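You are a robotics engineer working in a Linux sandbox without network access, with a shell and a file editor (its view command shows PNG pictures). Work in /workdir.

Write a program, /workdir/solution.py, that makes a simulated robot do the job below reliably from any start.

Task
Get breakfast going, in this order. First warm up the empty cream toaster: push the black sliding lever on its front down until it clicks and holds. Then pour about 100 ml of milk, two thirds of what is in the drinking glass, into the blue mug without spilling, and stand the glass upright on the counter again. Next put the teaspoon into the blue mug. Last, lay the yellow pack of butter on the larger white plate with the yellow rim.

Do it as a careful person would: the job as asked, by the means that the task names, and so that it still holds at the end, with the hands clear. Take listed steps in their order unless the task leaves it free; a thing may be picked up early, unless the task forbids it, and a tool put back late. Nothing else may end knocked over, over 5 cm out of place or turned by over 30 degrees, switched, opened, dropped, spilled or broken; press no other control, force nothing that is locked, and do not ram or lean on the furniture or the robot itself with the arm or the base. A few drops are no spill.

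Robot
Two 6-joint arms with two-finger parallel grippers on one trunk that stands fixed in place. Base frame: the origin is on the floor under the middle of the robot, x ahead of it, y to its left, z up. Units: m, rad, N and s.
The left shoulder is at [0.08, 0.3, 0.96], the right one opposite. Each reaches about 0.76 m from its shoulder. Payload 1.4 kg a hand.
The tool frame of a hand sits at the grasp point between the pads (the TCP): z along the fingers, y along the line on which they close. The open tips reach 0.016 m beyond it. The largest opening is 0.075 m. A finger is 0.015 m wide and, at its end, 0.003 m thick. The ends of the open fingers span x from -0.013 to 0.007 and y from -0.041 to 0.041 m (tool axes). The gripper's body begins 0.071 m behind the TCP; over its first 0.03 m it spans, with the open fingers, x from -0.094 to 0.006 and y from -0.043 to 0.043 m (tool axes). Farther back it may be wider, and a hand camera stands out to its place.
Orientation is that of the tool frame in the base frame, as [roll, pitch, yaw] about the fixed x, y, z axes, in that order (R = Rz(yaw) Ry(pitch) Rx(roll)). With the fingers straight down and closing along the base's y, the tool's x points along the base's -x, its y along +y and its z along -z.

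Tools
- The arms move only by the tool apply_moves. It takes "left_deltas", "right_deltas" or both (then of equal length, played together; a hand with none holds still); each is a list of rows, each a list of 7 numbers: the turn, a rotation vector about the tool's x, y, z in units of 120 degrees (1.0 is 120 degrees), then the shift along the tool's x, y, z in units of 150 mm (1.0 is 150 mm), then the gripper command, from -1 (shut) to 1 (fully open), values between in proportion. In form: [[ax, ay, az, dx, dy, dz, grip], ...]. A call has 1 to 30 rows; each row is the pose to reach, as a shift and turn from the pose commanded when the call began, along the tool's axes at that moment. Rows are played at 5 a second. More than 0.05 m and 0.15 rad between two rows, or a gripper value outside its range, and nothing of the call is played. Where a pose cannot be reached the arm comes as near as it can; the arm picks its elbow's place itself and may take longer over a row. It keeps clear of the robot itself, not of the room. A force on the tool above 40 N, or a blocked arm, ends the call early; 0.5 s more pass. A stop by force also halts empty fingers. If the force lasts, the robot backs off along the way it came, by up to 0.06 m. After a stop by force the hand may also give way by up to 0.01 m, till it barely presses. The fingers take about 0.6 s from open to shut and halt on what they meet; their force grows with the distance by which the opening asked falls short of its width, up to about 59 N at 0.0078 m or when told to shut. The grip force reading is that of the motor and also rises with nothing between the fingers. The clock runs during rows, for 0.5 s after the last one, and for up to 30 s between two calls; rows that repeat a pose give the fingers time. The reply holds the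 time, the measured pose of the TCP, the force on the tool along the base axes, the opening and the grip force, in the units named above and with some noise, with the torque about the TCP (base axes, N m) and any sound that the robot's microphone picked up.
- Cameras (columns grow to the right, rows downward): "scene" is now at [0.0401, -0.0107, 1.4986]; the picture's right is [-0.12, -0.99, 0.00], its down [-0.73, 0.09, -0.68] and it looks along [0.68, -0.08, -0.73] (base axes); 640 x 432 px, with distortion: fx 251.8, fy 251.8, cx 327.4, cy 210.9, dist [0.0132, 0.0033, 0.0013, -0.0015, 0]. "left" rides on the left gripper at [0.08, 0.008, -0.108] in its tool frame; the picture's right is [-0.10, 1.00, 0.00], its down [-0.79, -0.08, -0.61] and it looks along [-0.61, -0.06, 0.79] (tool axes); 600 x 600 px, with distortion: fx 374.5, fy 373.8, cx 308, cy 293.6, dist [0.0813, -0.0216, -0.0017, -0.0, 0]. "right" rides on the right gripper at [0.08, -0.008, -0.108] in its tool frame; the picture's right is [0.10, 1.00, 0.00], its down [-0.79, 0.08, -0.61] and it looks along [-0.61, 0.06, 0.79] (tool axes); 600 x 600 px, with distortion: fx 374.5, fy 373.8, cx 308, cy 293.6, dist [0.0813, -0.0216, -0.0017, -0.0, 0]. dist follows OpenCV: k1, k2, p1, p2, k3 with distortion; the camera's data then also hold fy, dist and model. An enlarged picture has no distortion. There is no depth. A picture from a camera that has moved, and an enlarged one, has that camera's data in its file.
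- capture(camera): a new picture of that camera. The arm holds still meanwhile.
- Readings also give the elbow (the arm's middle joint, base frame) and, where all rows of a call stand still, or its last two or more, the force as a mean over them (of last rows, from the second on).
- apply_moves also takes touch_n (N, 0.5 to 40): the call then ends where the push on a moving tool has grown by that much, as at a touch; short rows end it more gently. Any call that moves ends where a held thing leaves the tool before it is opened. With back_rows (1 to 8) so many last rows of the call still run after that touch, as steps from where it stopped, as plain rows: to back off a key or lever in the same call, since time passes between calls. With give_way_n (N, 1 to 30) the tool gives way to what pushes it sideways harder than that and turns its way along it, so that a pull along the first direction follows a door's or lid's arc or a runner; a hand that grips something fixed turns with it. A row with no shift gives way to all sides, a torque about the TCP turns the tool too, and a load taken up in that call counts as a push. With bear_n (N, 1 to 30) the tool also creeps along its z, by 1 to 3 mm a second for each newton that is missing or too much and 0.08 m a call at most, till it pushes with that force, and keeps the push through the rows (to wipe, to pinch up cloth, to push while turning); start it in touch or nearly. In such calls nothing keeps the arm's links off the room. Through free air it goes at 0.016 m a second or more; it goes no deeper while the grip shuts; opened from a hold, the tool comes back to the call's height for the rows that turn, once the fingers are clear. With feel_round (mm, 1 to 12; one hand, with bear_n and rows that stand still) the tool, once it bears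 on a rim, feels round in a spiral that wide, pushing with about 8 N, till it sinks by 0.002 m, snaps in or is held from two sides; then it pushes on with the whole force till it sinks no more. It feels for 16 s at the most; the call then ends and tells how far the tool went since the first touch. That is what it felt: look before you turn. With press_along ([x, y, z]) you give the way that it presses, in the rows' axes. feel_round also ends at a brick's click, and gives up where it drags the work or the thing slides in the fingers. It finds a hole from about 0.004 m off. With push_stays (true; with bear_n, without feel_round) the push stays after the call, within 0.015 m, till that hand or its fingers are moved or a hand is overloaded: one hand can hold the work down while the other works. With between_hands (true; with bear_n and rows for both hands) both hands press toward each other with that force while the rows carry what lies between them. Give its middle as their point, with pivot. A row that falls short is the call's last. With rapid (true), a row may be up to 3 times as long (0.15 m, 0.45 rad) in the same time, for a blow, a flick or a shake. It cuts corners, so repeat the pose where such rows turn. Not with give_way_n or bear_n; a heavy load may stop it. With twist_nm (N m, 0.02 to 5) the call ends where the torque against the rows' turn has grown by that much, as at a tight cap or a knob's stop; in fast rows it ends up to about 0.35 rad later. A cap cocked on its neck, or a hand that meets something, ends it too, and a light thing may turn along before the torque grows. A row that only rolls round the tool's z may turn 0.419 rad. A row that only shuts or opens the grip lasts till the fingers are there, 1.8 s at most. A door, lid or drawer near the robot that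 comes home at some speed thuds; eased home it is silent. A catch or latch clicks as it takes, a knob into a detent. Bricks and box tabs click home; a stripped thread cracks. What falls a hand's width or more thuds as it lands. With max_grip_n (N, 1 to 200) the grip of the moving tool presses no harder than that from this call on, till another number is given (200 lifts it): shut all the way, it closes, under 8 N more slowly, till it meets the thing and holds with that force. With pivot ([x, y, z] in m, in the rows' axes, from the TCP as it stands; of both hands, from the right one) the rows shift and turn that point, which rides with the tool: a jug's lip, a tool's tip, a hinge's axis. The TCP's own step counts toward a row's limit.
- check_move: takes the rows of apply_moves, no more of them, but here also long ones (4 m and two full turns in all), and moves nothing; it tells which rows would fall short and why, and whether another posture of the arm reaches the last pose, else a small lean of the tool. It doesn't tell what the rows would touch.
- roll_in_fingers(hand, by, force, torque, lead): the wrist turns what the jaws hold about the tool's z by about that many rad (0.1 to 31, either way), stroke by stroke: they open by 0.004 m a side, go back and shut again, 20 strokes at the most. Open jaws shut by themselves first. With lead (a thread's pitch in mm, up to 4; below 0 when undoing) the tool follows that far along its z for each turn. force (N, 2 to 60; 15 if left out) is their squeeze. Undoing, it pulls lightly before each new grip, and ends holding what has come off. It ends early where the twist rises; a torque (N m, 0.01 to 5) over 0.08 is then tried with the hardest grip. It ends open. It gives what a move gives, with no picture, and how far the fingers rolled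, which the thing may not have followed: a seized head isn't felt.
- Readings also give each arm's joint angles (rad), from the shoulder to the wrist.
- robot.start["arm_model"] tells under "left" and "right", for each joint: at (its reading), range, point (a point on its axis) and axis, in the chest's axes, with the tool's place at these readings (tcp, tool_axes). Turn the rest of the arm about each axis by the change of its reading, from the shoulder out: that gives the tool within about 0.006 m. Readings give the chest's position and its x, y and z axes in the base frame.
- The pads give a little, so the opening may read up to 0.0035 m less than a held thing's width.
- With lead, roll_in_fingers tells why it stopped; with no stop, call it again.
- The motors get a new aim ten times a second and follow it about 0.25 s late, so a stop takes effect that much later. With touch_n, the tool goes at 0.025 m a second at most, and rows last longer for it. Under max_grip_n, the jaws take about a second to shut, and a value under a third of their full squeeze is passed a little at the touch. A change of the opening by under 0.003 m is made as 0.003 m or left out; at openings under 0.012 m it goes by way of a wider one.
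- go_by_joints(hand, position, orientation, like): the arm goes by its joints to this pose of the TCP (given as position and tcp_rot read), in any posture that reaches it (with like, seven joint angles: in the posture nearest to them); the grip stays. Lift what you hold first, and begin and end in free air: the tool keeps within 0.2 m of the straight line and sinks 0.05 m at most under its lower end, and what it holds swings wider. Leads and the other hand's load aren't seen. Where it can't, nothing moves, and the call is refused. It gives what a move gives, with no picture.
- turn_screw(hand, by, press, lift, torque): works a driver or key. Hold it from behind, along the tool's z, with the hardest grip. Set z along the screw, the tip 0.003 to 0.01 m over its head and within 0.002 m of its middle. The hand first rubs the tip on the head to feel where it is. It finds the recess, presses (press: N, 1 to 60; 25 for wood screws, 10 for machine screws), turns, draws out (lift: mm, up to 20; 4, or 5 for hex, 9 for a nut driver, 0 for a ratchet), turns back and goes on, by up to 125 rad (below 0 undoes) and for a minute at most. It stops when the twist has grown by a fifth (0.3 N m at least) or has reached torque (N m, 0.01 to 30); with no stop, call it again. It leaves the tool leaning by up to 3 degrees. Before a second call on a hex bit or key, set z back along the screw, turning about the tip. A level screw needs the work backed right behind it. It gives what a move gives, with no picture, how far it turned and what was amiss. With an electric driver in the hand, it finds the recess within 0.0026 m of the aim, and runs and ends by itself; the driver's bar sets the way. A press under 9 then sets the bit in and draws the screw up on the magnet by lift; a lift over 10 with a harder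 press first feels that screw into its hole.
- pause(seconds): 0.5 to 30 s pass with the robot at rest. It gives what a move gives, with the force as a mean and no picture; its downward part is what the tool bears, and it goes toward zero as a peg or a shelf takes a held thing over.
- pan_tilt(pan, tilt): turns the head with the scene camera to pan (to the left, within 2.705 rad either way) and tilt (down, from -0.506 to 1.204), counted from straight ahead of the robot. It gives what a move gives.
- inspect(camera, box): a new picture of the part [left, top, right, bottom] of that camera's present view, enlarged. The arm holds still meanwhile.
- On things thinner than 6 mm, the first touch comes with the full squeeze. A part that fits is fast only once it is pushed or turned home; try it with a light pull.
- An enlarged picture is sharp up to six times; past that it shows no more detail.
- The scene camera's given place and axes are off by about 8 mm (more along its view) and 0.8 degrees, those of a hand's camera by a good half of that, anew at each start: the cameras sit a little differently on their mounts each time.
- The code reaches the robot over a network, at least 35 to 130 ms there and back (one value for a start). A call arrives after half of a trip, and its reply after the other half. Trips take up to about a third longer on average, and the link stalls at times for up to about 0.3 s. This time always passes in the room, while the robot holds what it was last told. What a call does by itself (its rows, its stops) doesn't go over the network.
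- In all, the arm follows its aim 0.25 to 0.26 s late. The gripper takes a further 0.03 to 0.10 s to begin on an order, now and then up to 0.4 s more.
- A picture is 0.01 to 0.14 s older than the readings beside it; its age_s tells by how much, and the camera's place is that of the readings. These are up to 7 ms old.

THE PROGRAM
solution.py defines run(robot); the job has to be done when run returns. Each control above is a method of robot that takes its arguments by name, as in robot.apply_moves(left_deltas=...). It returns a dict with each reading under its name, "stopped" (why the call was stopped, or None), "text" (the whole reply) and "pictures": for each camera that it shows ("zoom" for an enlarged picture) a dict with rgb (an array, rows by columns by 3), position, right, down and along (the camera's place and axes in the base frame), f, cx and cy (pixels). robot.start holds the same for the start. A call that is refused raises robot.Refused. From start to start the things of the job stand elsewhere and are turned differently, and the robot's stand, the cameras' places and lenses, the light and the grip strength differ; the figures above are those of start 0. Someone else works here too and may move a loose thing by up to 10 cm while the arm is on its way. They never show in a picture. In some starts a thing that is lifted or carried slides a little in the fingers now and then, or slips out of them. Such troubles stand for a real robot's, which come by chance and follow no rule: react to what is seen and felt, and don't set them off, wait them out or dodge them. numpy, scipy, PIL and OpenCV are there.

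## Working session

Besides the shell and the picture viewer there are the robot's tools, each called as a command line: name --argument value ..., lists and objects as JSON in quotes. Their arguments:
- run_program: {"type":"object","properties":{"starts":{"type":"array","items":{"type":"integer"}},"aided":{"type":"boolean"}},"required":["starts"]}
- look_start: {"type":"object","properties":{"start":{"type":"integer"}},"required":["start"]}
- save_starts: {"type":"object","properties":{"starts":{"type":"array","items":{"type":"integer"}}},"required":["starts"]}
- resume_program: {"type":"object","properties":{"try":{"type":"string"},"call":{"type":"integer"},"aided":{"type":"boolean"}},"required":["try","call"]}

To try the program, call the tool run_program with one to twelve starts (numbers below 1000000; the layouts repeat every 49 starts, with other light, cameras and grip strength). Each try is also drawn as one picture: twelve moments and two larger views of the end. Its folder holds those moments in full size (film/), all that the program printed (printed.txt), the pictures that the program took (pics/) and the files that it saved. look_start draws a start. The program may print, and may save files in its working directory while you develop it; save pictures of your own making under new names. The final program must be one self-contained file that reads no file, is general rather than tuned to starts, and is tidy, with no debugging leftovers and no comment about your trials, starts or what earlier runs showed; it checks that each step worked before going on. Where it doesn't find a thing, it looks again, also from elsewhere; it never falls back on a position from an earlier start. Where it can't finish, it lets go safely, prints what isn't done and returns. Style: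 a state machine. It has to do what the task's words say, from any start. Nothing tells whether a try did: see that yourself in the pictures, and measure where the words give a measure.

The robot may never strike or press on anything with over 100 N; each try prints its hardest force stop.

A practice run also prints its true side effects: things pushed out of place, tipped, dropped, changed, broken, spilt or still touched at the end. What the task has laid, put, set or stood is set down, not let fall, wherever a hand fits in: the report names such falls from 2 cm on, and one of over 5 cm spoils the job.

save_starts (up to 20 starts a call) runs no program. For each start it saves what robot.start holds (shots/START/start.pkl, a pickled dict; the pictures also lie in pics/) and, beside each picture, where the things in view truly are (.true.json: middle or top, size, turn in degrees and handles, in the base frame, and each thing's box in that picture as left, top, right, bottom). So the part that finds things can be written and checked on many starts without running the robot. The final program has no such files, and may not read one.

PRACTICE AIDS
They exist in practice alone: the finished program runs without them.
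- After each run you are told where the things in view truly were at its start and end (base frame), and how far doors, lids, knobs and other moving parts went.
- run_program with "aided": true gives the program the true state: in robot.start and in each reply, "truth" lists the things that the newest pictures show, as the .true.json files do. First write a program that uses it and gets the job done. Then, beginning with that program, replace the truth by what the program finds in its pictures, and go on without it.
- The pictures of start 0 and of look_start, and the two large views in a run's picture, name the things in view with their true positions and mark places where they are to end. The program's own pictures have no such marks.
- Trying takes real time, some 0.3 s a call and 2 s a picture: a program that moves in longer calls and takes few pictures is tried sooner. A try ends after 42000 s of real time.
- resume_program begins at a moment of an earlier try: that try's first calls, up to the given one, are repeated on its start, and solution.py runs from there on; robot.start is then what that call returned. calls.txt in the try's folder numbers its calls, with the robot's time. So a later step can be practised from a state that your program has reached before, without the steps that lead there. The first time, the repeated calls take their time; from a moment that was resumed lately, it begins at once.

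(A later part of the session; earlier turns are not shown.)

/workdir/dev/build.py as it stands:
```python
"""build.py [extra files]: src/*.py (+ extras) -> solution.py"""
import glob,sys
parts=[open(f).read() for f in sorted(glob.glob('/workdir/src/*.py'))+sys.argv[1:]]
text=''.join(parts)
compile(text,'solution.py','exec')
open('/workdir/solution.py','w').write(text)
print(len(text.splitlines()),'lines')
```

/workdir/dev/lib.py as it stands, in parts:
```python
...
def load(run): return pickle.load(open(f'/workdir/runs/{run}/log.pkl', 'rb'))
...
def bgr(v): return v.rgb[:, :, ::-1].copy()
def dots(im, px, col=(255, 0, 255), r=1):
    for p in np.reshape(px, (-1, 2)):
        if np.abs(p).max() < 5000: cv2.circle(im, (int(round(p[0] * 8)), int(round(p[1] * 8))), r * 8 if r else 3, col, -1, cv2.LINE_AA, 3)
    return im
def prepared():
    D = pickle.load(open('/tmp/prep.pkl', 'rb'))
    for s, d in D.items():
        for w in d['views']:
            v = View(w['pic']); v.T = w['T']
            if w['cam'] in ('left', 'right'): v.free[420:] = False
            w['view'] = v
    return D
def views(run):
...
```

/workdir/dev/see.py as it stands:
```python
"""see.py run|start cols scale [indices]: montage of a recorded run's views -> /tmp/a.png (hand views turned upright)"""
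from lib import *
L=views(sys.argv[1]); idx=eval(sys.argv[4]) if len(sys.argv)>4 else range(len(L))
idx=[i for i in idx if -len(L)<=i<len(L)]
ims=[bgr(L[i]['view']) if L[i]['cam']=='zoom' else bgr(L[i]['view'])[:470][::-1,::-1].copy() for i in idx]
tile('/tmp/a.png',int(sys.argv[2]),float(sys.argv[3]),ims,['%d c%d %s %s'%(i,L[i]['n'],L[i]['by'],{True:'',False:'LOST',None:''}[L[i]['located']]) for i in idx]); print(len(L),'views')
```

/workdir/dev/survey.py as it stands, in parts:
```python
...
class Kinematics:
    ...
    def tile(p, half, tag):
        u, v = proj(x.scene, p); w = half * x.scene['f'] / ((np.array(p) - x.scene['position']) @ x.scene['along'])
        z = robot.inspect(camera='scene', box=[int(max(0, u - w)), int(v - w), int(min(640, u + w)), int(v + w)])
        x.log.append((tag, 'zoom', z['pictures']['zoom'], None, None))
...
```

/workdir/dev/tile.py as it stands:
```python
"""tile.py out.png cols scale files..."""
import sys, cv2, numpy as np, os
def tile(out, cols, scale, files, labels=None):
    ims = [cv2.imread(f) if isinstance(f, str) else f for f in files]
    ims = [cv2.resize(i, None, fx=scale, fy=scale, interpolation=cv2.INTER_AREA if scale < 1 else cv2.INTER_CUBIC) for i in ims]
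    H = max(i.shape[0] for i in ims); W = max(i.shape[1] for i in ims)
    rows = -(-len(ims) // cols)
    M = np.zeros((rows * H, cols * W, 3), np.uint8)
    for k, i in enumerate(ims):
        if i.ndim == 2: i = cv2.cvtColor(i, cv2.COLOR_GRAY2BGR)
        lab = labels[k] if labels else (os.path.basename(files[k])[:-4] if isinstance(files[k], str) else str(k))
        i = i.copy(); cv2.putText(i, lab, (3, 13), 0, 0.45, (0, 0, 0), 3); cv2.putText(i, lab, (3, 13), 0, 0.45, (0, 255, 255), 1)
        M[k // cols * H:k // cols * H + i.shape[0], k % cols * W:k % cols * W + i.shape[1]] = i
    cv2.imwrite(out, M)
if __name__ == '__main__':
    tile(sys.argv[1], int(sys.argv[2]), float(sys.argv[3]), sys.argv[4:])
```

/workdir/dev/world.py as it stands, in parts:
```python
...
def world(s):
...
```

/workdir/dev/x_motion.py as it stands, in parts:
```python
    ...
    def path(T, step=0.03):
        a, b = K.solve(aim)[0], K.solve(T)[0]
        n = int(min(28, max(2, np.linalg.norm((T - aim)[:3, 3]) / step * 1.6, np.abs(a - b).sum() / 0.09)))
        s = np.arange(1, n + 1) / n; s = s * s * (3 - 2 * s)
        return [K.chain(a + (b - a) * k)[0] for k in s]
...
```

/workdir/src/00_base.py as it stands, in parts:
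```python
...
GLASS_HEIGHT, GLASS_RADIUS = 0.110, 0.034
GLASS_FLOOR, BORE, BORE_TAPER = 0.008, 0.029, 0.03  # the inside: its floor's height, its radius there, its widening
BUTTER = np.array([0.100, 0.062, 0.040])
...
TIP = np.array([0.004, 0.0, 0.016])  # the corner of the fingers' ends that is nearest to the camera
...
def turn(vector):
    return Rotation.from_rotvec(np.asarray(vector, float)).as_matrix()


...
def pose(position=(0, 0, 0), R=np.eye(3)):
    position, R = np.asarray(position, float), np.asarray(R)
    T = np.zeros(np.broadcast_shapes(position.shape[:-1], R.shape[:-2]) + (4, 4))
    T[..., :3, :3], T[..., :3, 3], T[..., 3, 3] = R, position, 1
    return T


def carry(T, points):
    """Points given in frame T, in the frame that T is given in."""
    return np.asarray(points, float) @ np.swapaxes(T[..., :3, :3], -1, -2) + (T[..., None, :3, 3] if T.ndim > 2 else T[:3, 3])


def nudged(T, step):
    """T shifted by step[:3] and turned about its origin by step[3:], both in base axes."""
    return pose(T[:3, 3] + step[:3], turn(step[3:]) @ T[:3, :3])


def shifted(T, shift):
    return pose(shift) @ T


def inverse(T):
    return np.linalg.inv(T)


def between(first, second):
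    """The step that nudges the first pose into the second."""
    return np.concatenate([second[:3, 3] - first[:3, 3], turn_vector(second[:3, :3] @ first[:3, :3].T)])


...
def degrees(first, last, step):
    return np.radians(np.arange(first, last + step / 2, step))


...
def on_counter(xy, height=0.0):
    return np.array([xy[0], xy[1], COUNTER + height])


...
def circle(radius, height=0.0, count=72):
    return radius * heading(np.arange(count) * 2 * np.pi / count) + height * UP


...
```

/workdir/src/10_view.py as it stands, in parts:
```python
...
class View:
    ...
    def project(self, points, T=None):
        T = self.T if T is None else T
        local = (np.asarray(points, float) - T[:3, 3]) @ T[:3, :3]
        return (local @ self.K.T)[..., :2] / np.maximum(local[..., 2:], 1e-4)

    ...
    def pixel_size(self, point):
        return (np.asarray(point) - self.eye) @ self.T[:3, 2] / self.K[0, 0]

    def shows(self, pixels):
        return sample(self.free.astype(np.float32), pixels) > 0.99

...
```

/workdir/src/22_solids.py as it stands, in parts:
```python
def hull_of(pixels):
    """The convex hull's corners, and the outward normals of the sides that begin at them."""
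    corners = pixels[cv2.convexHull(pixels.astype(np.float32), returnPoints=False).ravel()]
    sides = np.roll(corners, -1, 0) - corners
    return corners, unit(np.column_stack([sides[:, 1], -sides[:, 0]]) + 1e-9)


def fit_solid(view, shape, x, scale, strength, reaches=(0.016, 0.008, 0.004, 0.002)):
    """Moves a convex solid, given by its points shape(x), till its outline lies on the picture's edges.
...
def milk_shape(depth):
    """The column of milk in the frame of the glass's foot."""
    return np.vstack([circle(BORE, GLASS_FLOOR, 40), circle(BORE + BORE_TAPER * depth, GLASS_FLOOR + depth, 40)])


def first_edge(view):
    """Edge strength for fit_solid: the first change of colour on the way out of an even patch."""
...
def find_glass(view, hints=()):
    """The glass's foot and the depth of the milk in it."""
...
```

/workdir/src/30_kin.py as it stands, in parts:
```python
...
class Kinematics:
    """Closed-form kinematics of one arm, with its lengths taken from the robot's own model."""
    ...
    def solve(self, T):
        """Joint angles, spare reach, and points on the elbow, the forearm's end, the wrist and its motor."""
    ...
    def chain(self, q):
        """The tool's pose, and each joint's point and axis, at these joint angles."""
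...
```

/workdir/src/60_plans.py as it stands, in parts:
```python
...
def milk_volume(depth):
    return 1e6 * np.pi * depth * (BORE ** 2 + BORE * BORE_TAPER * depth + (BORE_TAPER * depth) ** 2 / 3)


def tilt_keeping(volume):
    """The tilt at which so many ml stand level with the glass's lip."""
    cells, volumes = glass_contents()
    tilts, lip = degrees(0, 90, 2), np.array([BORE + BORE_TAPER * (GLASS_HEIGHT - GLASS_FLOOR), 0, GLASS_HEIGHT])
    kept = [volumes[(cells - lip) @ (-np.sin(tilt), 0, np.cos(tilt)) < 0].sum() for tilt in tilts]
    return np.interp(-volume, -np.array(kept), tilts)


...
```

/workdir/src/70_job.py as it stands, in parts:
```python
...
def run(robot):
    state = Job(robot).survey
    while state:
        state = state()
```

run_program --starts '[0]' --aided true

```text
start 0: the program ran to its end; ended at 198 s after 104 calls; force stops 0; side effects: none; picture: runs/009_start0/film.png
truly, at the start (base frame, m): toaster lever middle [0.761, 0.198, 1.016], slid to -0.0 (shut 0.0, open 0.076); drinking glass middle [0.578, -0.21, 0.945], turned -104.0 degrees; enamel mug middle [0.569, -0.354, 0.93], turned -106.0 degrees; breakfast counter top [0.77, -1.25, 0.89], turned -90.0 degrees; teaspoon middle [0.533, 0.185, 0.897], turned -124.0 degrees; butter pack middle [0.531, 0.314, 0.91], turned 20.0 degrees; plate middle [0.58, -0.02, 0.899], turned 0.0 degrees; toaster browning dial middle [0.655, 0.157, 0.928], turned to 100.0 degrees (shut 0.0, open 250.0); kettle switch middle [0.707, -0.163, 0.928], turned to 0.0 degrees (shut 0.0, open 14.0); tea drawer middle [0.681, -0.435, 0.724], slid to 0.0 (shut 0.0, open 0.359); enamel mug middle [0.543, -0.624, 0.93], turned 160.0 degrees; cutlery drawer middle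 [0.681, 0.108, 0.724], slid to 0.0 (shut 0.0, open 0.359); coffee jug middle [0.742, -0.497, 0.996], turned 176.0 degrees; toaster middle [0.792, 0.201, 0.985], turned -84.0 degrees; kettle middle [0.807, -0.163, 1.004], turned -104.0 degrees; kettle base middle [0.814, -0.133, 0.901], turned -104.0 degrees
truly, at the end (base frame, m): toaster lever middle [0.761, 0.198, 1.016], slid to -0.0 (shut 0.0, open 0.076); drinking glass middle [0.576, -0.207, 0.945], turned -105.0 degrees; enamel mug middle [0.569, -0.355, 0.93], turned -107.0 degrees; teaspoon middle [0.533, 0.185, 0.897], turned -124.0 degrees; butter pack middle [0.531, 0.314, 0.91], turned 20.0 degrees; plate middle [0.58, -0.02, 0.899], turned 0.0 degrees; enamel mug middle [0.543, -0.624, 0.93], turned 160.0 degrees
truly, parts that move: toaster lever slides from 0 (shut) to 76 (open) mm: -0 at the start, -0 to 76 on the way, -0 at the end; toaster browning dial turns from 0 (shut) to 250 (open) degrees: 100 at the start, 100 to 100 on the way, 100 at the end; kettle switch turns from 0 (shut) to 14 (open) degrees: 0 at the start, 0 to 0 on the way, 0 at the end; tea drawer slides from 0 (shut) to 359 (open) mm: 0 at the start, 0 to 0 on the way, 0 at the end; cutlery drawer slides from 0 (shut) to 359 (open) mm: 0 at the start, 0 to 0 on the way, 0 at the end; kettle lid turns from 0 (shut) to 82 (open) degrees: -0 at the start, -0 to -0 on the way, -0 at the end; toaster cancel button slides from 0 (shut) to 2 (open) mm: -0 at the start, -0 to -0 on the way, -0 at the end; coffee machine lid turns from 0 (shut) to 100 (open) degrees: -0 at the start, -0 to -0 on the way, -0 at the end
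3. -18.  18.  60.   1.] [ 6.2 -2.7  4.9] None []
     [ 10.  -3.   1. -13. -51.   2.]
[  4.  -1. -10.  -8. -35.   0.] [-11.   4. -27.  26.  94.  -1.] [ 4.5 -1.7  4.9] None []
     [  3.  -1.  -9.  -7. -37.   4.]
[  4.   0. -18.  -8. -28.  -1.] [-14.   4. -38.  33. 122.  -3.] [ 5.  -2.1  6.6] None []
     [  4.   0. -17.  -7. -30.   3.]
[  4.  -0. -30.  -6. -32.  -0.] [-18.   5. -45.  39. 154.  -7.] [ 4.7 -0.6  7. ] None []
     [  4.   0. -29.  -6. -31.   3.]
[  4.   0. -40.  -7. -29.  -1.] [-22.   5. -55.  46. 181.  -8.] [1.2 0.2 7.4] None []
     [  4.   1. -39.  -6. -30.   3.]
[  5.  -0. -51.  -5. -34.   1.] [-27.   5. -63.  50. 215. -12.] [ 2.8 -1.4  7.9] None []
     [  5.   1. -50.  -5. -34.   5.]
[  1.   2. -74.   6.  10.  -0.] [-28.   4. -60.  43. 204. -15.] [-1.6  0.3  6.6] None []
     [  1.   2. -73.   7.  11.   4.]
[  6.  -1. -75.  -6. -28.  -2.] [-33.   5. -72.  49. 231. -17.] [ 2.3 -1.1  9.4] None []
     [  6.  -1. -73.  -4. -29.   2.]
[  6.  -1. -75. -11. -39.   0.] [-39.   6. -84.  60. 270. -21.] [ 1.7 -1.2 12.6] None []
     [  6.  -2. -73. -10. -40.   2.]
[  6.  -2. -76. -11. -39.  -4.] [-44.   8. -95.  70. 308. -19.] [-5.5  0.9 11. ] None []
     [  6.  -3. -74. -11. -42.  -1.]
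[  6.  -3. -75. -12. -37.  -3.] [ -50.   12. -106.   80.  344.  -19.] [-1.1 -0.4 13.3] None []
     [  6.  -4. -74. -12. -41.  -2.]
[  6.  -3. -75. -12. -33.  -5.] [ -56.   15. -118.   90.  378.  -16.] [-7.   1.6 14.3] None []
     [  6.  -4. -73. -11. -37.  -2.]
0.03299999999999996
0.07549999999999993
glass [ 0.5787 -0.192   0.89  ] 0.05508791974568711 153.99855776650097 [56.2222 73.9016] [[ 0.864  0.18  -0.469]
 [-0.002 -0.     0.068]]
True (array([ 0.5786, -0.1915,  0.89  ]), np.float64(0.056210412887656595), np.float64(0.9432826070175772))
True (array([ 0.5784, -0.1915,  0.89  ]), np.float64(0.05606508374045922), np.float64(0.9451954949590935))
opening 0.0673 [-0.0023 -0.0005 -0.0008 -0.0089  0.0131 -0.0069]
pour [-80.      18.8191] 0.1408804194957203
located True [-0.009 -0.    -0.017 -0.029  0.06   0.006]
located True [-0.007 -0.002 -0.016 -0.038  0.054  0.   ] 62.41717245156381
located True [-0.009 -0.    -0.015 -0.026  0.053  0.006]
located True [-0.006 -0.004 -0.014 -0.039  0.042 -0.001] 66.26178515222466
  [86 heard: pop]
located True [-0.008 -0.    -0.013 -0.028  0.047  0.01 ]
located True [-0.005 -0.002 -0.013 -0.042  0.039  0.002] 70.06565784038177
(array([ 0.5762, -0.1893,  0.89  ]), np.float64(0.027142471124285077), np.float64(0.8241941895445544))
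```

```bash
cd /workdir; head -12 runs/009_start0/printed.txt; cut -c1-150 runs/009_start0/calls.txt | sed -n '18,50p;84,88p' | awk 'NR%2==1' | cut -c1-110; cd dev; python3 see.py 0 5 0.52 "[4,5,6,12,18,19,20,21,22,23,24,25,26,27,28,29,30,31,32,35,36,39,40,41,42]"
```

```text
[ 11.  -3.   0. -14. -51.  -0.] [ -7.   3. -18.  18.  60.   1.] [ 6.2 -2.7  4.9] None []
     [ 10.  -3.   1. -13. -51.   2.]
[  4.  -1. -10.  -8. -35.   0.] [-11.   4. -27.  26.  94.  -1.] [ 4.5 -1.7  4.9] None []
     [  3.  -1.  -9.  -7. -37.   4.]
[  4.   0. -18.  -8. -28.  -1.] [-14.   4. -38.  33. 122.  -3.] [ 5.  -2.1  6.6] None []
     [  4.   0. -17.  -7. -30.   3.]
[  4.  -0. -30.  -6. -32.  -0.] [-18.   5. -45.  39. 154.  -7.] [ 4.7 -0.6  7. ] None []
     [  4.   0. -29.  -6. -31.   3.]
[  4.   0. -40.  -7. -29.  -1.] [-22.   5. -55.  46. 181.  -8.] [1.2 0.2 7.4] None []
     [  4.   1. -39.  -6. -30.   3.]
[  5.  -0. -51.  -5. -34.   1.] [-27.   5. -63.  50. 215. -12.] [ 2.8 -1.4  7.9] None []
     [  5.   1. -50.  -5. -34.   5.]
18 29.0 s apply_moves
20 30.5 s apply_moves
22 33.1 s apply_moves
24 35.2 s apply_moves
26 37.4 s apply_moves
28 39.5 s apply_moves
30 41.6 s apply_moves
32 43.8 s apply_moves
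34 46.0 s apply_moves
36 48.2 s apply_moves
38 50.3 s apply_moves
40 52.5 s apply_moves
42 54.7 s apply_moves
44 56.9 s apply_moves
46 60.7 s apply_moves
48 62.8 s capture
50 68.2 s inspect
85 146.3 s apply_moves
87 150.2 s capture
42 views
```

View /tmp/a.png

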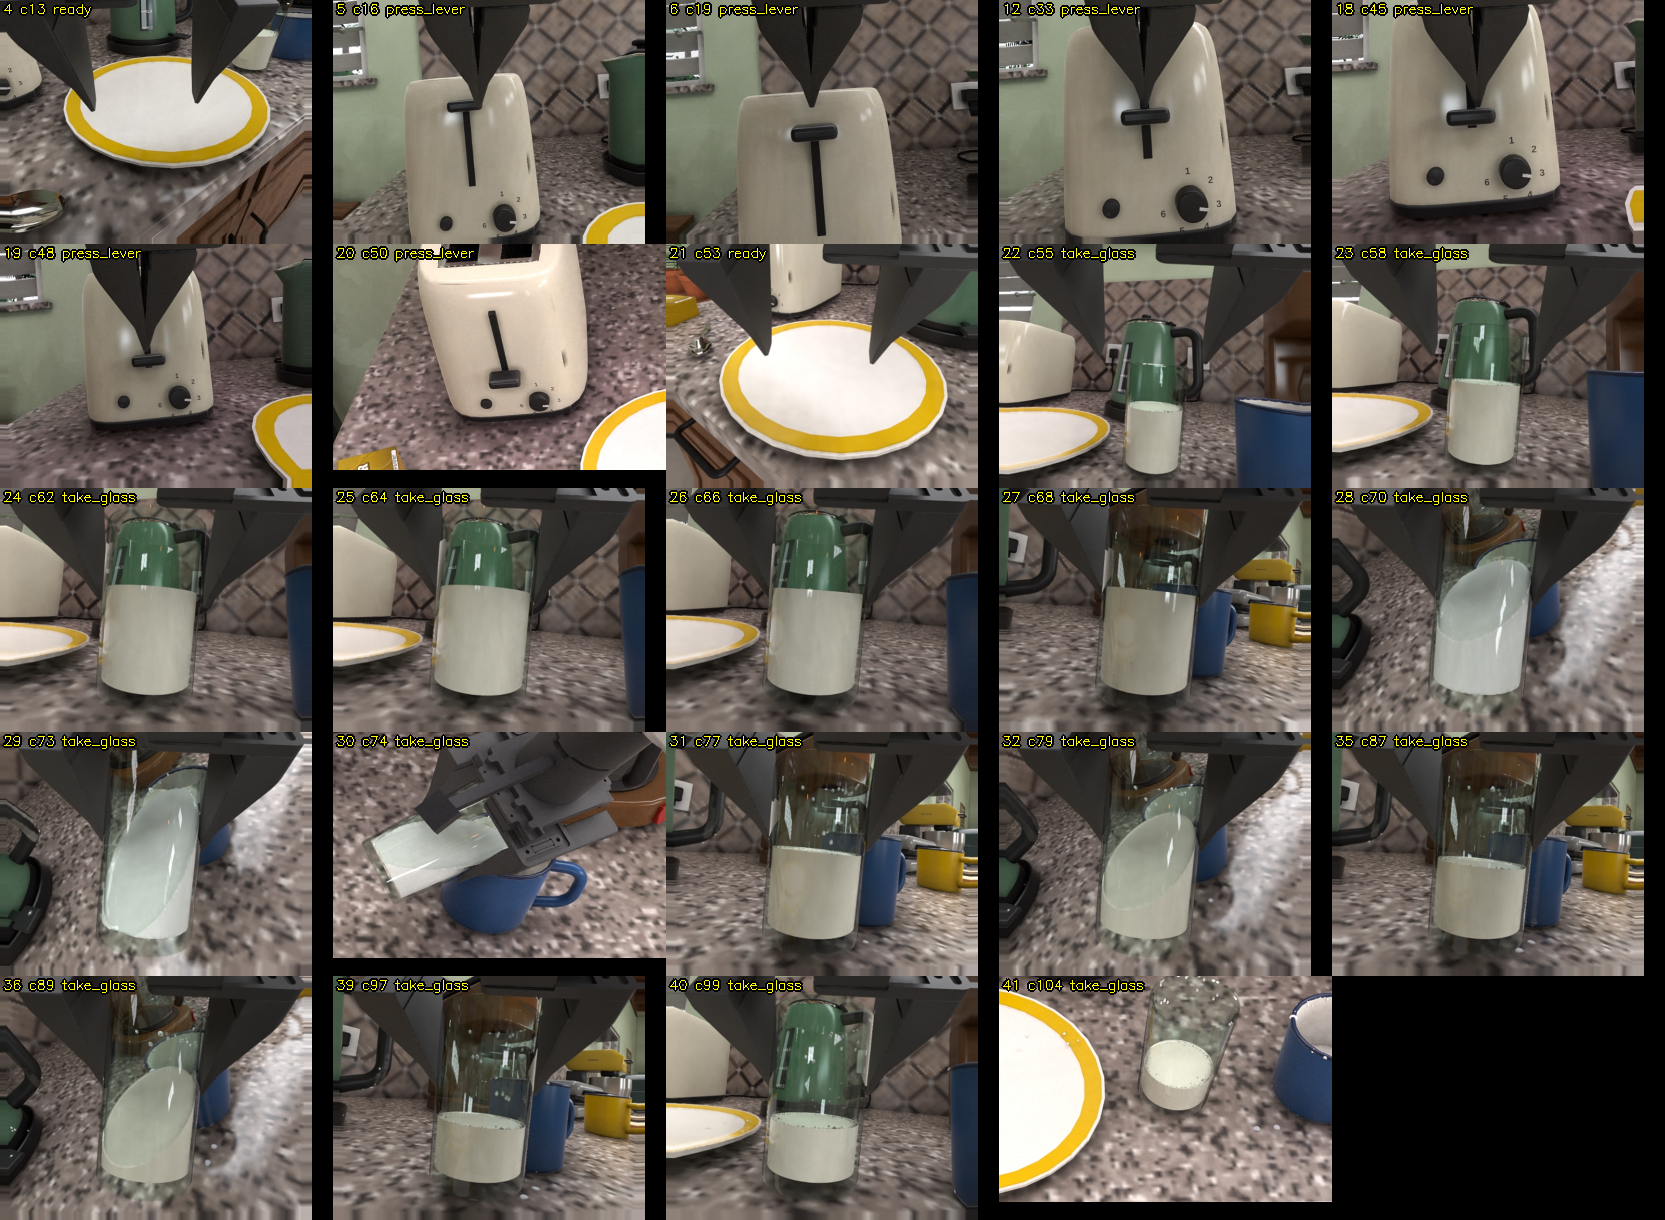

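```bash
cd /workdir; grep -n -i "heard\|click" runs/009_start0/printed.txt runs/009_start0/calls.txt; ls runs/009_start0 runs/009_start0/film; cd dev; python3 - <<'E'
from lib import *
L=views('0')
print([t for t in L[-1]['truth'] if 'glass' in t['name'] or 'mug' in t['name']])
ims=[bgr(L[i]['view']) for i in (30,34,38,41)]
tile('/tmp/a.png',2,1.1,ims,['']*4)
E
```

```text
runs/009_start0/printed.txt:37:  [86 heard: pop]
runs/009_start0:
calls.txt
film
film.png
log.pkl
pics
printed.txt
solution.py

runs/009_start0/film:
00_0s.png
01_11s.png
02_31s.png
03_44s.png
04_63s.png
05_75s.png
06_95s.png
07_107s.png
08_135s.png
09_150s.png
10_184s.png
11_198s.png
[{'name': 'drinking glass', 'centre': [0.576, -0.207, 0.945], 'size': [0.072, 0.068, 0.11], 'yaw': -105.0, 'tilt': 0, 'foot_top_z': [0.89, 1.0]}, {'name': 'enamel mug', 'centre': [0.569, -0.355, 0.93], 'size': [0.121, 0.082, 0.08], 'yaw': -107.0, 'tilt': 0, 'foot_top_z': [0.89, 0.97], 'handles': [[0.554, -0.406, 0.936]]}, {'name': 'enamel mug', 'centre': [0.543, -0.624, 0.93], 'size': [0.121, 0.082, 0.08], 'yaw': 160.0, 'tilt': 0, 'foot_top_z': [0.89, 0.97], 'handles': [[0.492, -0.605, 0.936]]}]
```

View /tmp/a.png

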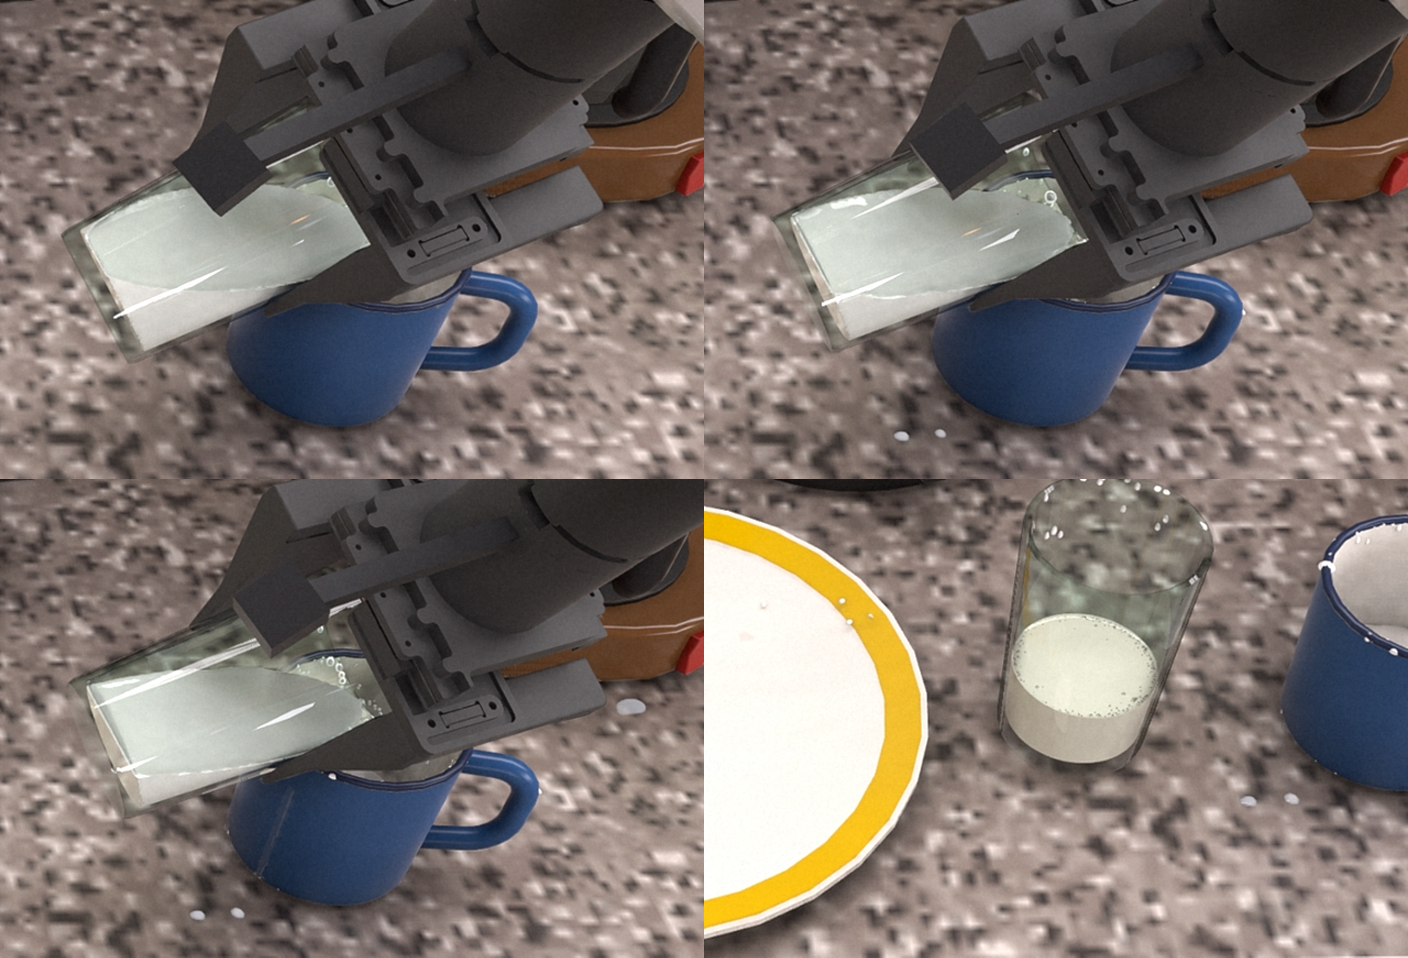

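View /workdir/runs/009_start0/film.png

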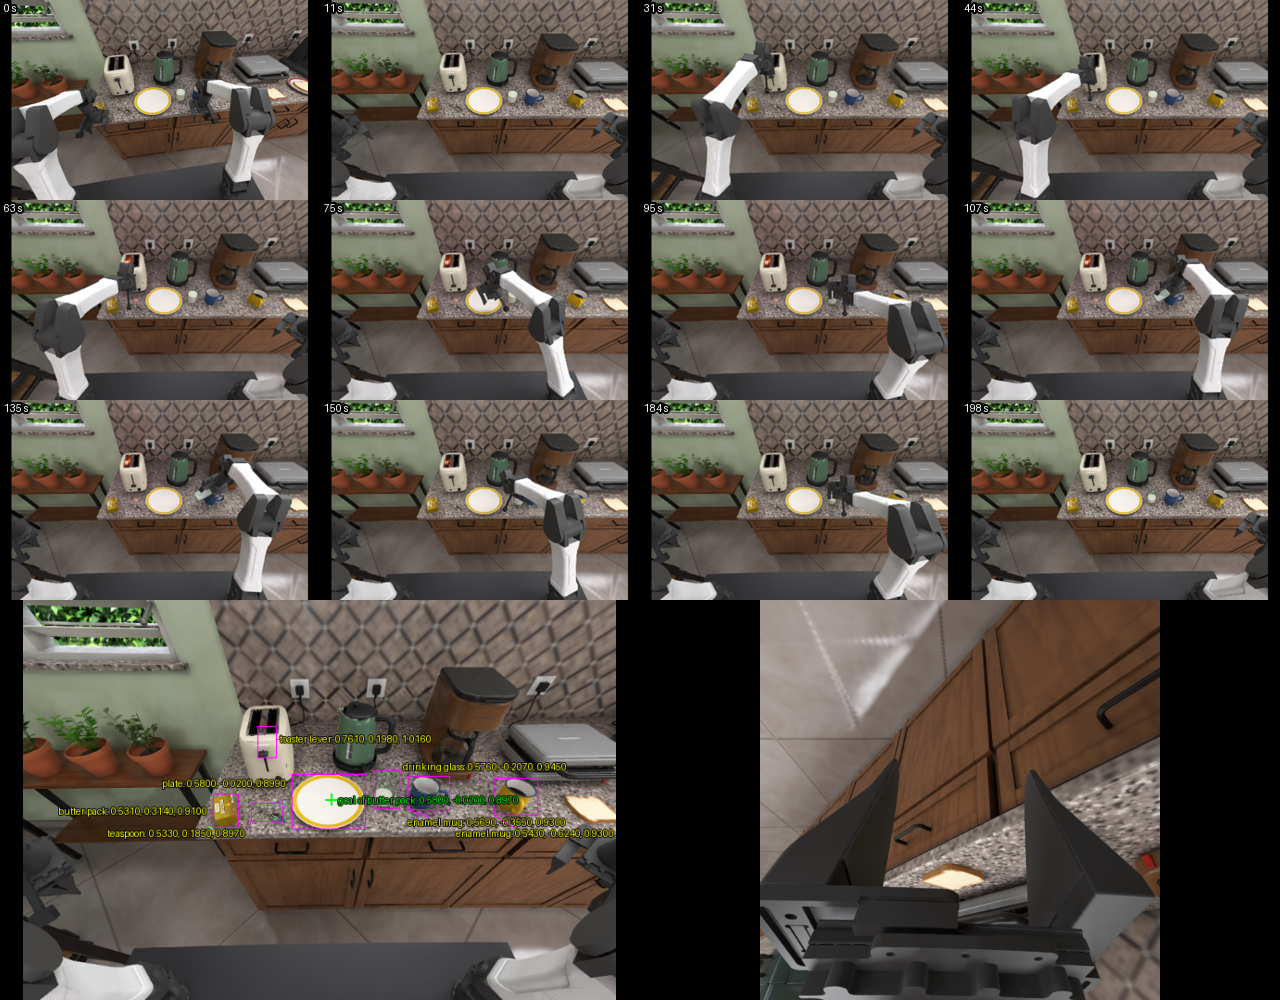

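```bash
cd /workdir
cd dev; python3 - <<'E'
from lib import *
L=views('0'); st=pickle.load(open('/workdir/shots/0/start.pkl','rb'))
K=Kinematics(st['arm_model']['left'],np.array(st['chest position']))
for i,d,F in ((12,[-27,5,-63,50,215,-12],7.9),(18,[-56,15,-118,90,378,-16],14.3)):
    read=L[i]['read']; aim=nudged(read,np.array(d)/1000); q=K.solve(read)[0]; dq=K.solve(aim)[0]-q
    tip=carry(read,TIP); tau=np.array([np.cross(a,tip-p)@[0,0,-F] for p,a in K.chain(q)[1]])
    print(q,dq,tau,tau/dq)
print(K.range)
E
```

```text
[0.2888 0.5684 1.2231 0.3546 1.9269 0.2227] [-0.0001  0.0569  0.0227  0.1416 -0.0177  0.0028] [ 0.      4.5614  3.4384  1.4462 -0.2306  0.0001] [ -0.      80.1241 151.2954  10.2105  13.0066   0.0324]
[0.2911 0.5807 1.311  0.2642 1.9188 0.2265] [-0.0059  0.1165  0.0691  0.2023 -0.0302 -0.0003] [ 0.      8.2658  6.1942  2.5991 -0.4113 -0.0021] [-0.     70.9262 89.6601 12.8485 13.6363  6.1559]
[[-2.5831  3.0194]
 [-1.5359  2.0595]
 [ 0.0349  3.0543]
 [-1.5359  1.5359]
 [ 0.0349  3.1067]
 [-2.0595  2.0595]]
```

```bash
cd /workdir; python3 - <<'E'
p='/workdir/src/22_solids.py'; s=open(p).read()
s+='''

def refit_glass(view, frame, axis, depth):
    """The frame of a held glass that may have slid, or turned about the fingers' axis, and the depth of its milk."""
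    def moved(x):
        hinge = pose(frame[:3, 3] + 0.06 * frame[:3, 2])
        return shifted(hinge @ pose(R=turn(axis * x[3])) @ inverse(hinge) @ frame, x[:3])

    def shape(x):
        T, points = moved(x), milk_shape(abs(x[4]))
        points[40:, 2] -= points[40:, :2] @ T[2, :2] / T[2, 2]
        return carry(T, points)

    scale, edge = np.array([0.005, 0.005, 0.01, 0.04, 0.02]), first_edge(view)
    seeds = [[0, 0, -slid, 0, guess] for slid in (0, 0.012) for guess in (depth, depth + 0.012, depth / 2)]
    x, share = max((fit_solid(view, shape, seed, scale, edge, (0.012, 0.008, 0.004, 0.002)) for seed in seeds), key=lambda fit: fit[1])
    return (moved(x), abs(x[4]), share) if share > 0.6 else None
'''
open(p,'w').write(s)
E
cd dev; python3 - <<'E'
from lib import *
L=views('0'); foot=np.array([0.5784,-0.1915,0.89]); inhand=inverse(L[25]['pose'])@pose(foot); ims=[]
for i,d in ((24,.055),(25,.055),(26,.055),(27,.055),(31,.04),(35,.04),(39,.02),(40,.02)):
    e=L[i]; t0=time.time(); r=refit_glass(e['view'],e['pose']@inhand,e['pose'][:3,1],d)
    if r is None: print(i,None); continue
    print(i,(between(inhand,inverse(e['pose'])@r[0])*1000).round(1),'depth %.1f ml %.0f share %.2f'%(r[1]*1000,milk_volume(r[1]),r[2]),'%.1fs'%(time.time()-t0),'tilt model %.1f'%np.degrees(tilt_keeping(milk_volume(r[1]))))
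    im=bgr(e['view']); dots(im,e['view'].project(carry(r[0],milk_shape(r[1]))),r=0); dots(im,e['view'].project(carry(r[0],np.vstack([circle(GLASS_RADIUS,0.11),circle(0.031,0)]))),(0,255,0),r=0); ims.append(im[:500,130:470][::-1,::-1].copy())
tile('/tmp/a.png',4,1.1,ims[1:5]+ims[-1:],['']*5)
st=pickle.load(open('/workdir/shots/0/start.pkl','rb')); K=Kinematics(st['arm_model']['right'],np.array(st['chest position']))
for i in (26,27,28,29,36):
    read=L[i]['read']; q=K.solve(read)[0]; c=carry(read@inhand,[0,0,0.04]); tau=np.array([np.cross(a,c-p)@[0,0,-3.3] for p,a in K.chain(q)[1]])
    print(i,between(K.chain(q)[0],K.chain(q+tau/[80,80,80,11,11,11])[0]).round(3))
E
```

```text
24 [ -1.3   0.8   2.5   0.  -28.9   0. ] depth 56.4 ml 158 share 0.99 0.3s tilt model 55.4
25 [ -1.1   0.5   2.5  -0.  -30.    0. ] depth 56.4 ml 158 share 0.98 0.3s tilt model 55.4
26 [ -1.7   0.8   3.8  -0.  -43.6   0. ] depth 56.3 ml 158 share 0.98 0.2s tilt model 55.5
27 [ -1.7   0.8   4.   -0.  -40.5  -0. ] depth 56.7 ml 159 share 0.98 0.2s tilt model 55.3
31 [ -1.9   0.9   4.3  -0.  -42.2  -0. ] depth 43.5 ml 120 share 0.98 0.3s tilt model 62.0
35 [ -1.9   1.    4.4  -0.  -41.7  -0. ] depth 38.1 ml 105 share 0.98 0.3s tilt model 64.6
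39 [ -1.5   1.    4.8  -0.  -24.5   0. ] depth 29.3 ml 80 share 0.97 0.3s tilt model 68.7
40 [ -1.6   1.1   4.7  -0.  -26.8  -0. ] depth 29.4 ml 80 share 0.93 0.3s tilt model 68.7
26 [-0.014 -0.002 -0.026 -0.015  0.09  -0.   ]
27 [-0.006  0.002 -0.017  0.01   0.057  0.013]
28 [-0.007 -0.002 -0.015 -0.013  0.053  0.001]
29 [-0.005 -0.004 -0.015 -0.021  0.049 -0.001]
36 [-0.007 -0.002 -0.015 -0.013  0.055  0.002]
```

View /tmp/a.png

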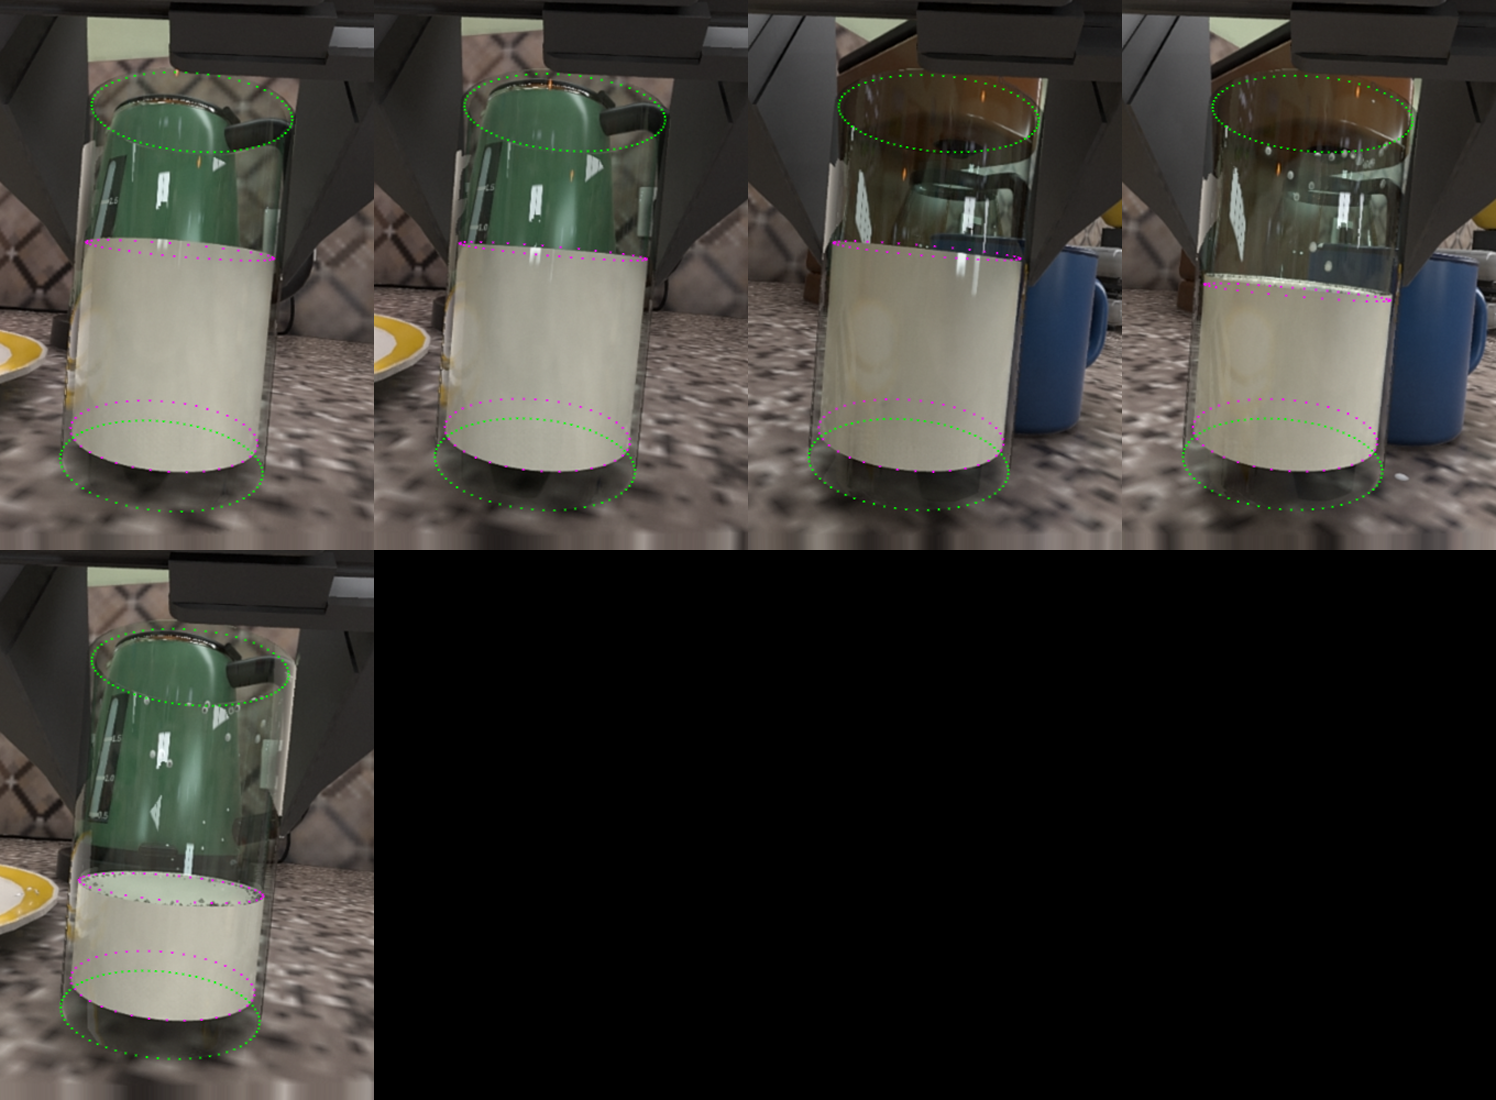

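```bash
cd /workdir/dev; cat > /tmp/c1.py <<'E'
import sys; sys.path.insert(0,'/workdir/dev')
from lib import *
import lib
D=prepared(); sets=[]
def hits(view,pts):
    corners,normals=hull_of(view.project(pts)); ends=np.vstack([corners,corners[:1]]); run=np.concatenate([[0],np.cumsum(np.linalg.norm(np.diff(ends,axis=0),axis=1))])
    at=(np.arange(120)+0.5)/120*run[-1]; spots=np.column_stack([np.interp(at,run,ends[:,k]) for k in (0,1)]); normals=normals[np.searchsorted(run,at)-1]
    m=1/view.pixel_size(pts.mean(0)); off=np.arange(-0.002*m-8,0.002*m+2.1,0.5); lines=spots[:,None]+off[:,None]*normals[:,None]
    e=(first_edge(view)(lines)*view.shows(lines))[:,16:-4]; return lines[np.arange(120),16+e.argmax(1)][e.max(1)>1],m
def add(vs):
    h=[];S=[]
    for v in vs:
        f=find_glass(v,h)
        if f: h=[f[:2]]; S.append((v,*hits(v,milk_shape(f[1])+f[0])))
    sets.append((S,[*h[0][0][:2],h[0][1]]))
for s,d in D.items(): add([[w['view'] for w in d['views'] if w['tag']=='tile'][2]]+[w['view'] for w in d['views'] if 'glass' in w['tag']])
L=views('0'); add([L[i]['view'] for i in (2,22,23,24)])
def mis(x):
    b,t,f=x[:3]; o=[]
    for k,(S,_) in enumerate(sets):
        p=x[3+3*k:6+3*k]; pts=np.vstack([circle(b,f,60),circle(b+t*p[2],f+p[2],60)])+on_counter(p)
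        for v,H,m in S:
            c,n=hull_of(v.project(pts)); o.append((H@n.T-(c*n).sum(1)).max(1)/m/0.0004)
    return np.concatenate(o)
x0=np.concatenate([[BORE,BORE_TAPER,GLASS_FLOOR]]+[s[1] for s in sets])
r=optimize.least_squares(mis,x0,loss='cauchy',x_scale=0.001,diff_step=1e-4,max_nfev=30); print(r.x[:3]*1000,r.x[5::3]*1000,np.median(np.abs(r.fun)),np.median(np.abs(mis(x0))))
b,t,f=r.x[:3]; d=r.x[5::3]; print(1e6*np.pi*d*(b*b+b*t*d+(t*d)**2/3))
E
python3 /tmp/c1.py
```

```text
[28.1341 44.2466  8.0114] [56.0909 56.2251 55.9746 55.968  56.0664 56.0325 55.9303 55.9394 56.0119 56.1647 56.011  56.1661] 0.4535300125334053 1.1726251527548732
[152.1445 152.5397 151.8021 151.7826 152.0724 151.9726 151.6716 151.6983 151.9118 152.3619 151.9093 152.3659]
```

```bash
cd /workdir; sed -i 's/^GLASS_FLOOR, BORE, BORE_TAPER = 0.008, 0.029, 0.03 /GLASS_FLOOR, BORE, BORE_TAPER = 0.008, 0.0281, 0.044 /' src/00_base.py; cd dev; python3 - <<'E'
from lib import *
L=views('0'); foot=find_glass(L[23]['view'])[0]; inhand=inverse(L[25]['pose'])@pose(foot)
for i,d in ((24,.055),(25,.055),(26,.055),(27,.055),(31,.04),(35,.04),(39,.02),(40,.02)):
    e=L[i]; t0=time.time(); r=refit_glass(e['view'],e['pose']@inhand,e['pose'][:3,1],d)
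    print(i,(between(inhand,inverse(e['pose'])@r[0])*1000).round(1),'depth %.1f ml %.0f share %.2f'%(r[1]*1000,milk_volume(r[1]),r[2]),'tilt model %.1f'%np.degrees(tilt_keeping(milk_volume(r[1]))))
print(find_glass(L[41]['view']))
E
```

```text
24 [-0.4  0.8  0.7  0.   1.6  0. ] depth 56.1 ml 152 share 0.99 tilt model 55.4
25 [-0.3  0.5  0.4 -0.  -1.7  0. ] depth 55.9 ml 151 share 1.00 tilt model 55.5
26 [ -0.9   0.7   1.8  -0.  -16.7   0. ] depth 55.9 ml 151 share 0.98 tilt model 55.6
27 [ -0.9   0.8   1.9  -0.  -13.6  -0. ] depth 56.2 ml 152 share 0.99 tilt model 55.4
31 [ -0.9   0.9   2.1  -0.  -12.7   0. ] depth 43.2 ml 115 share 0.97 tilt model 62.0
35 [ -1.    0.9   2.2  -0.  -15.1  -0. ] depth 37.7 ml 99 share 0.98 tilt model 64.6
39 [ -1.    0.9   2.4  -0.  -11.1   0. ] depth 28.9 ml 75 share 0.96 tilt model 68.7
40 [ -1.1   0.9   2.3  -0.  -13.2   0. ] depth 29.0 ml 75 share 0.94 tilt model 68.6
(array([ 0.5751, -0.189 ,  0.89  ]), np.float64(0.028735153535354538), np.float64(0.810869319302899))
```

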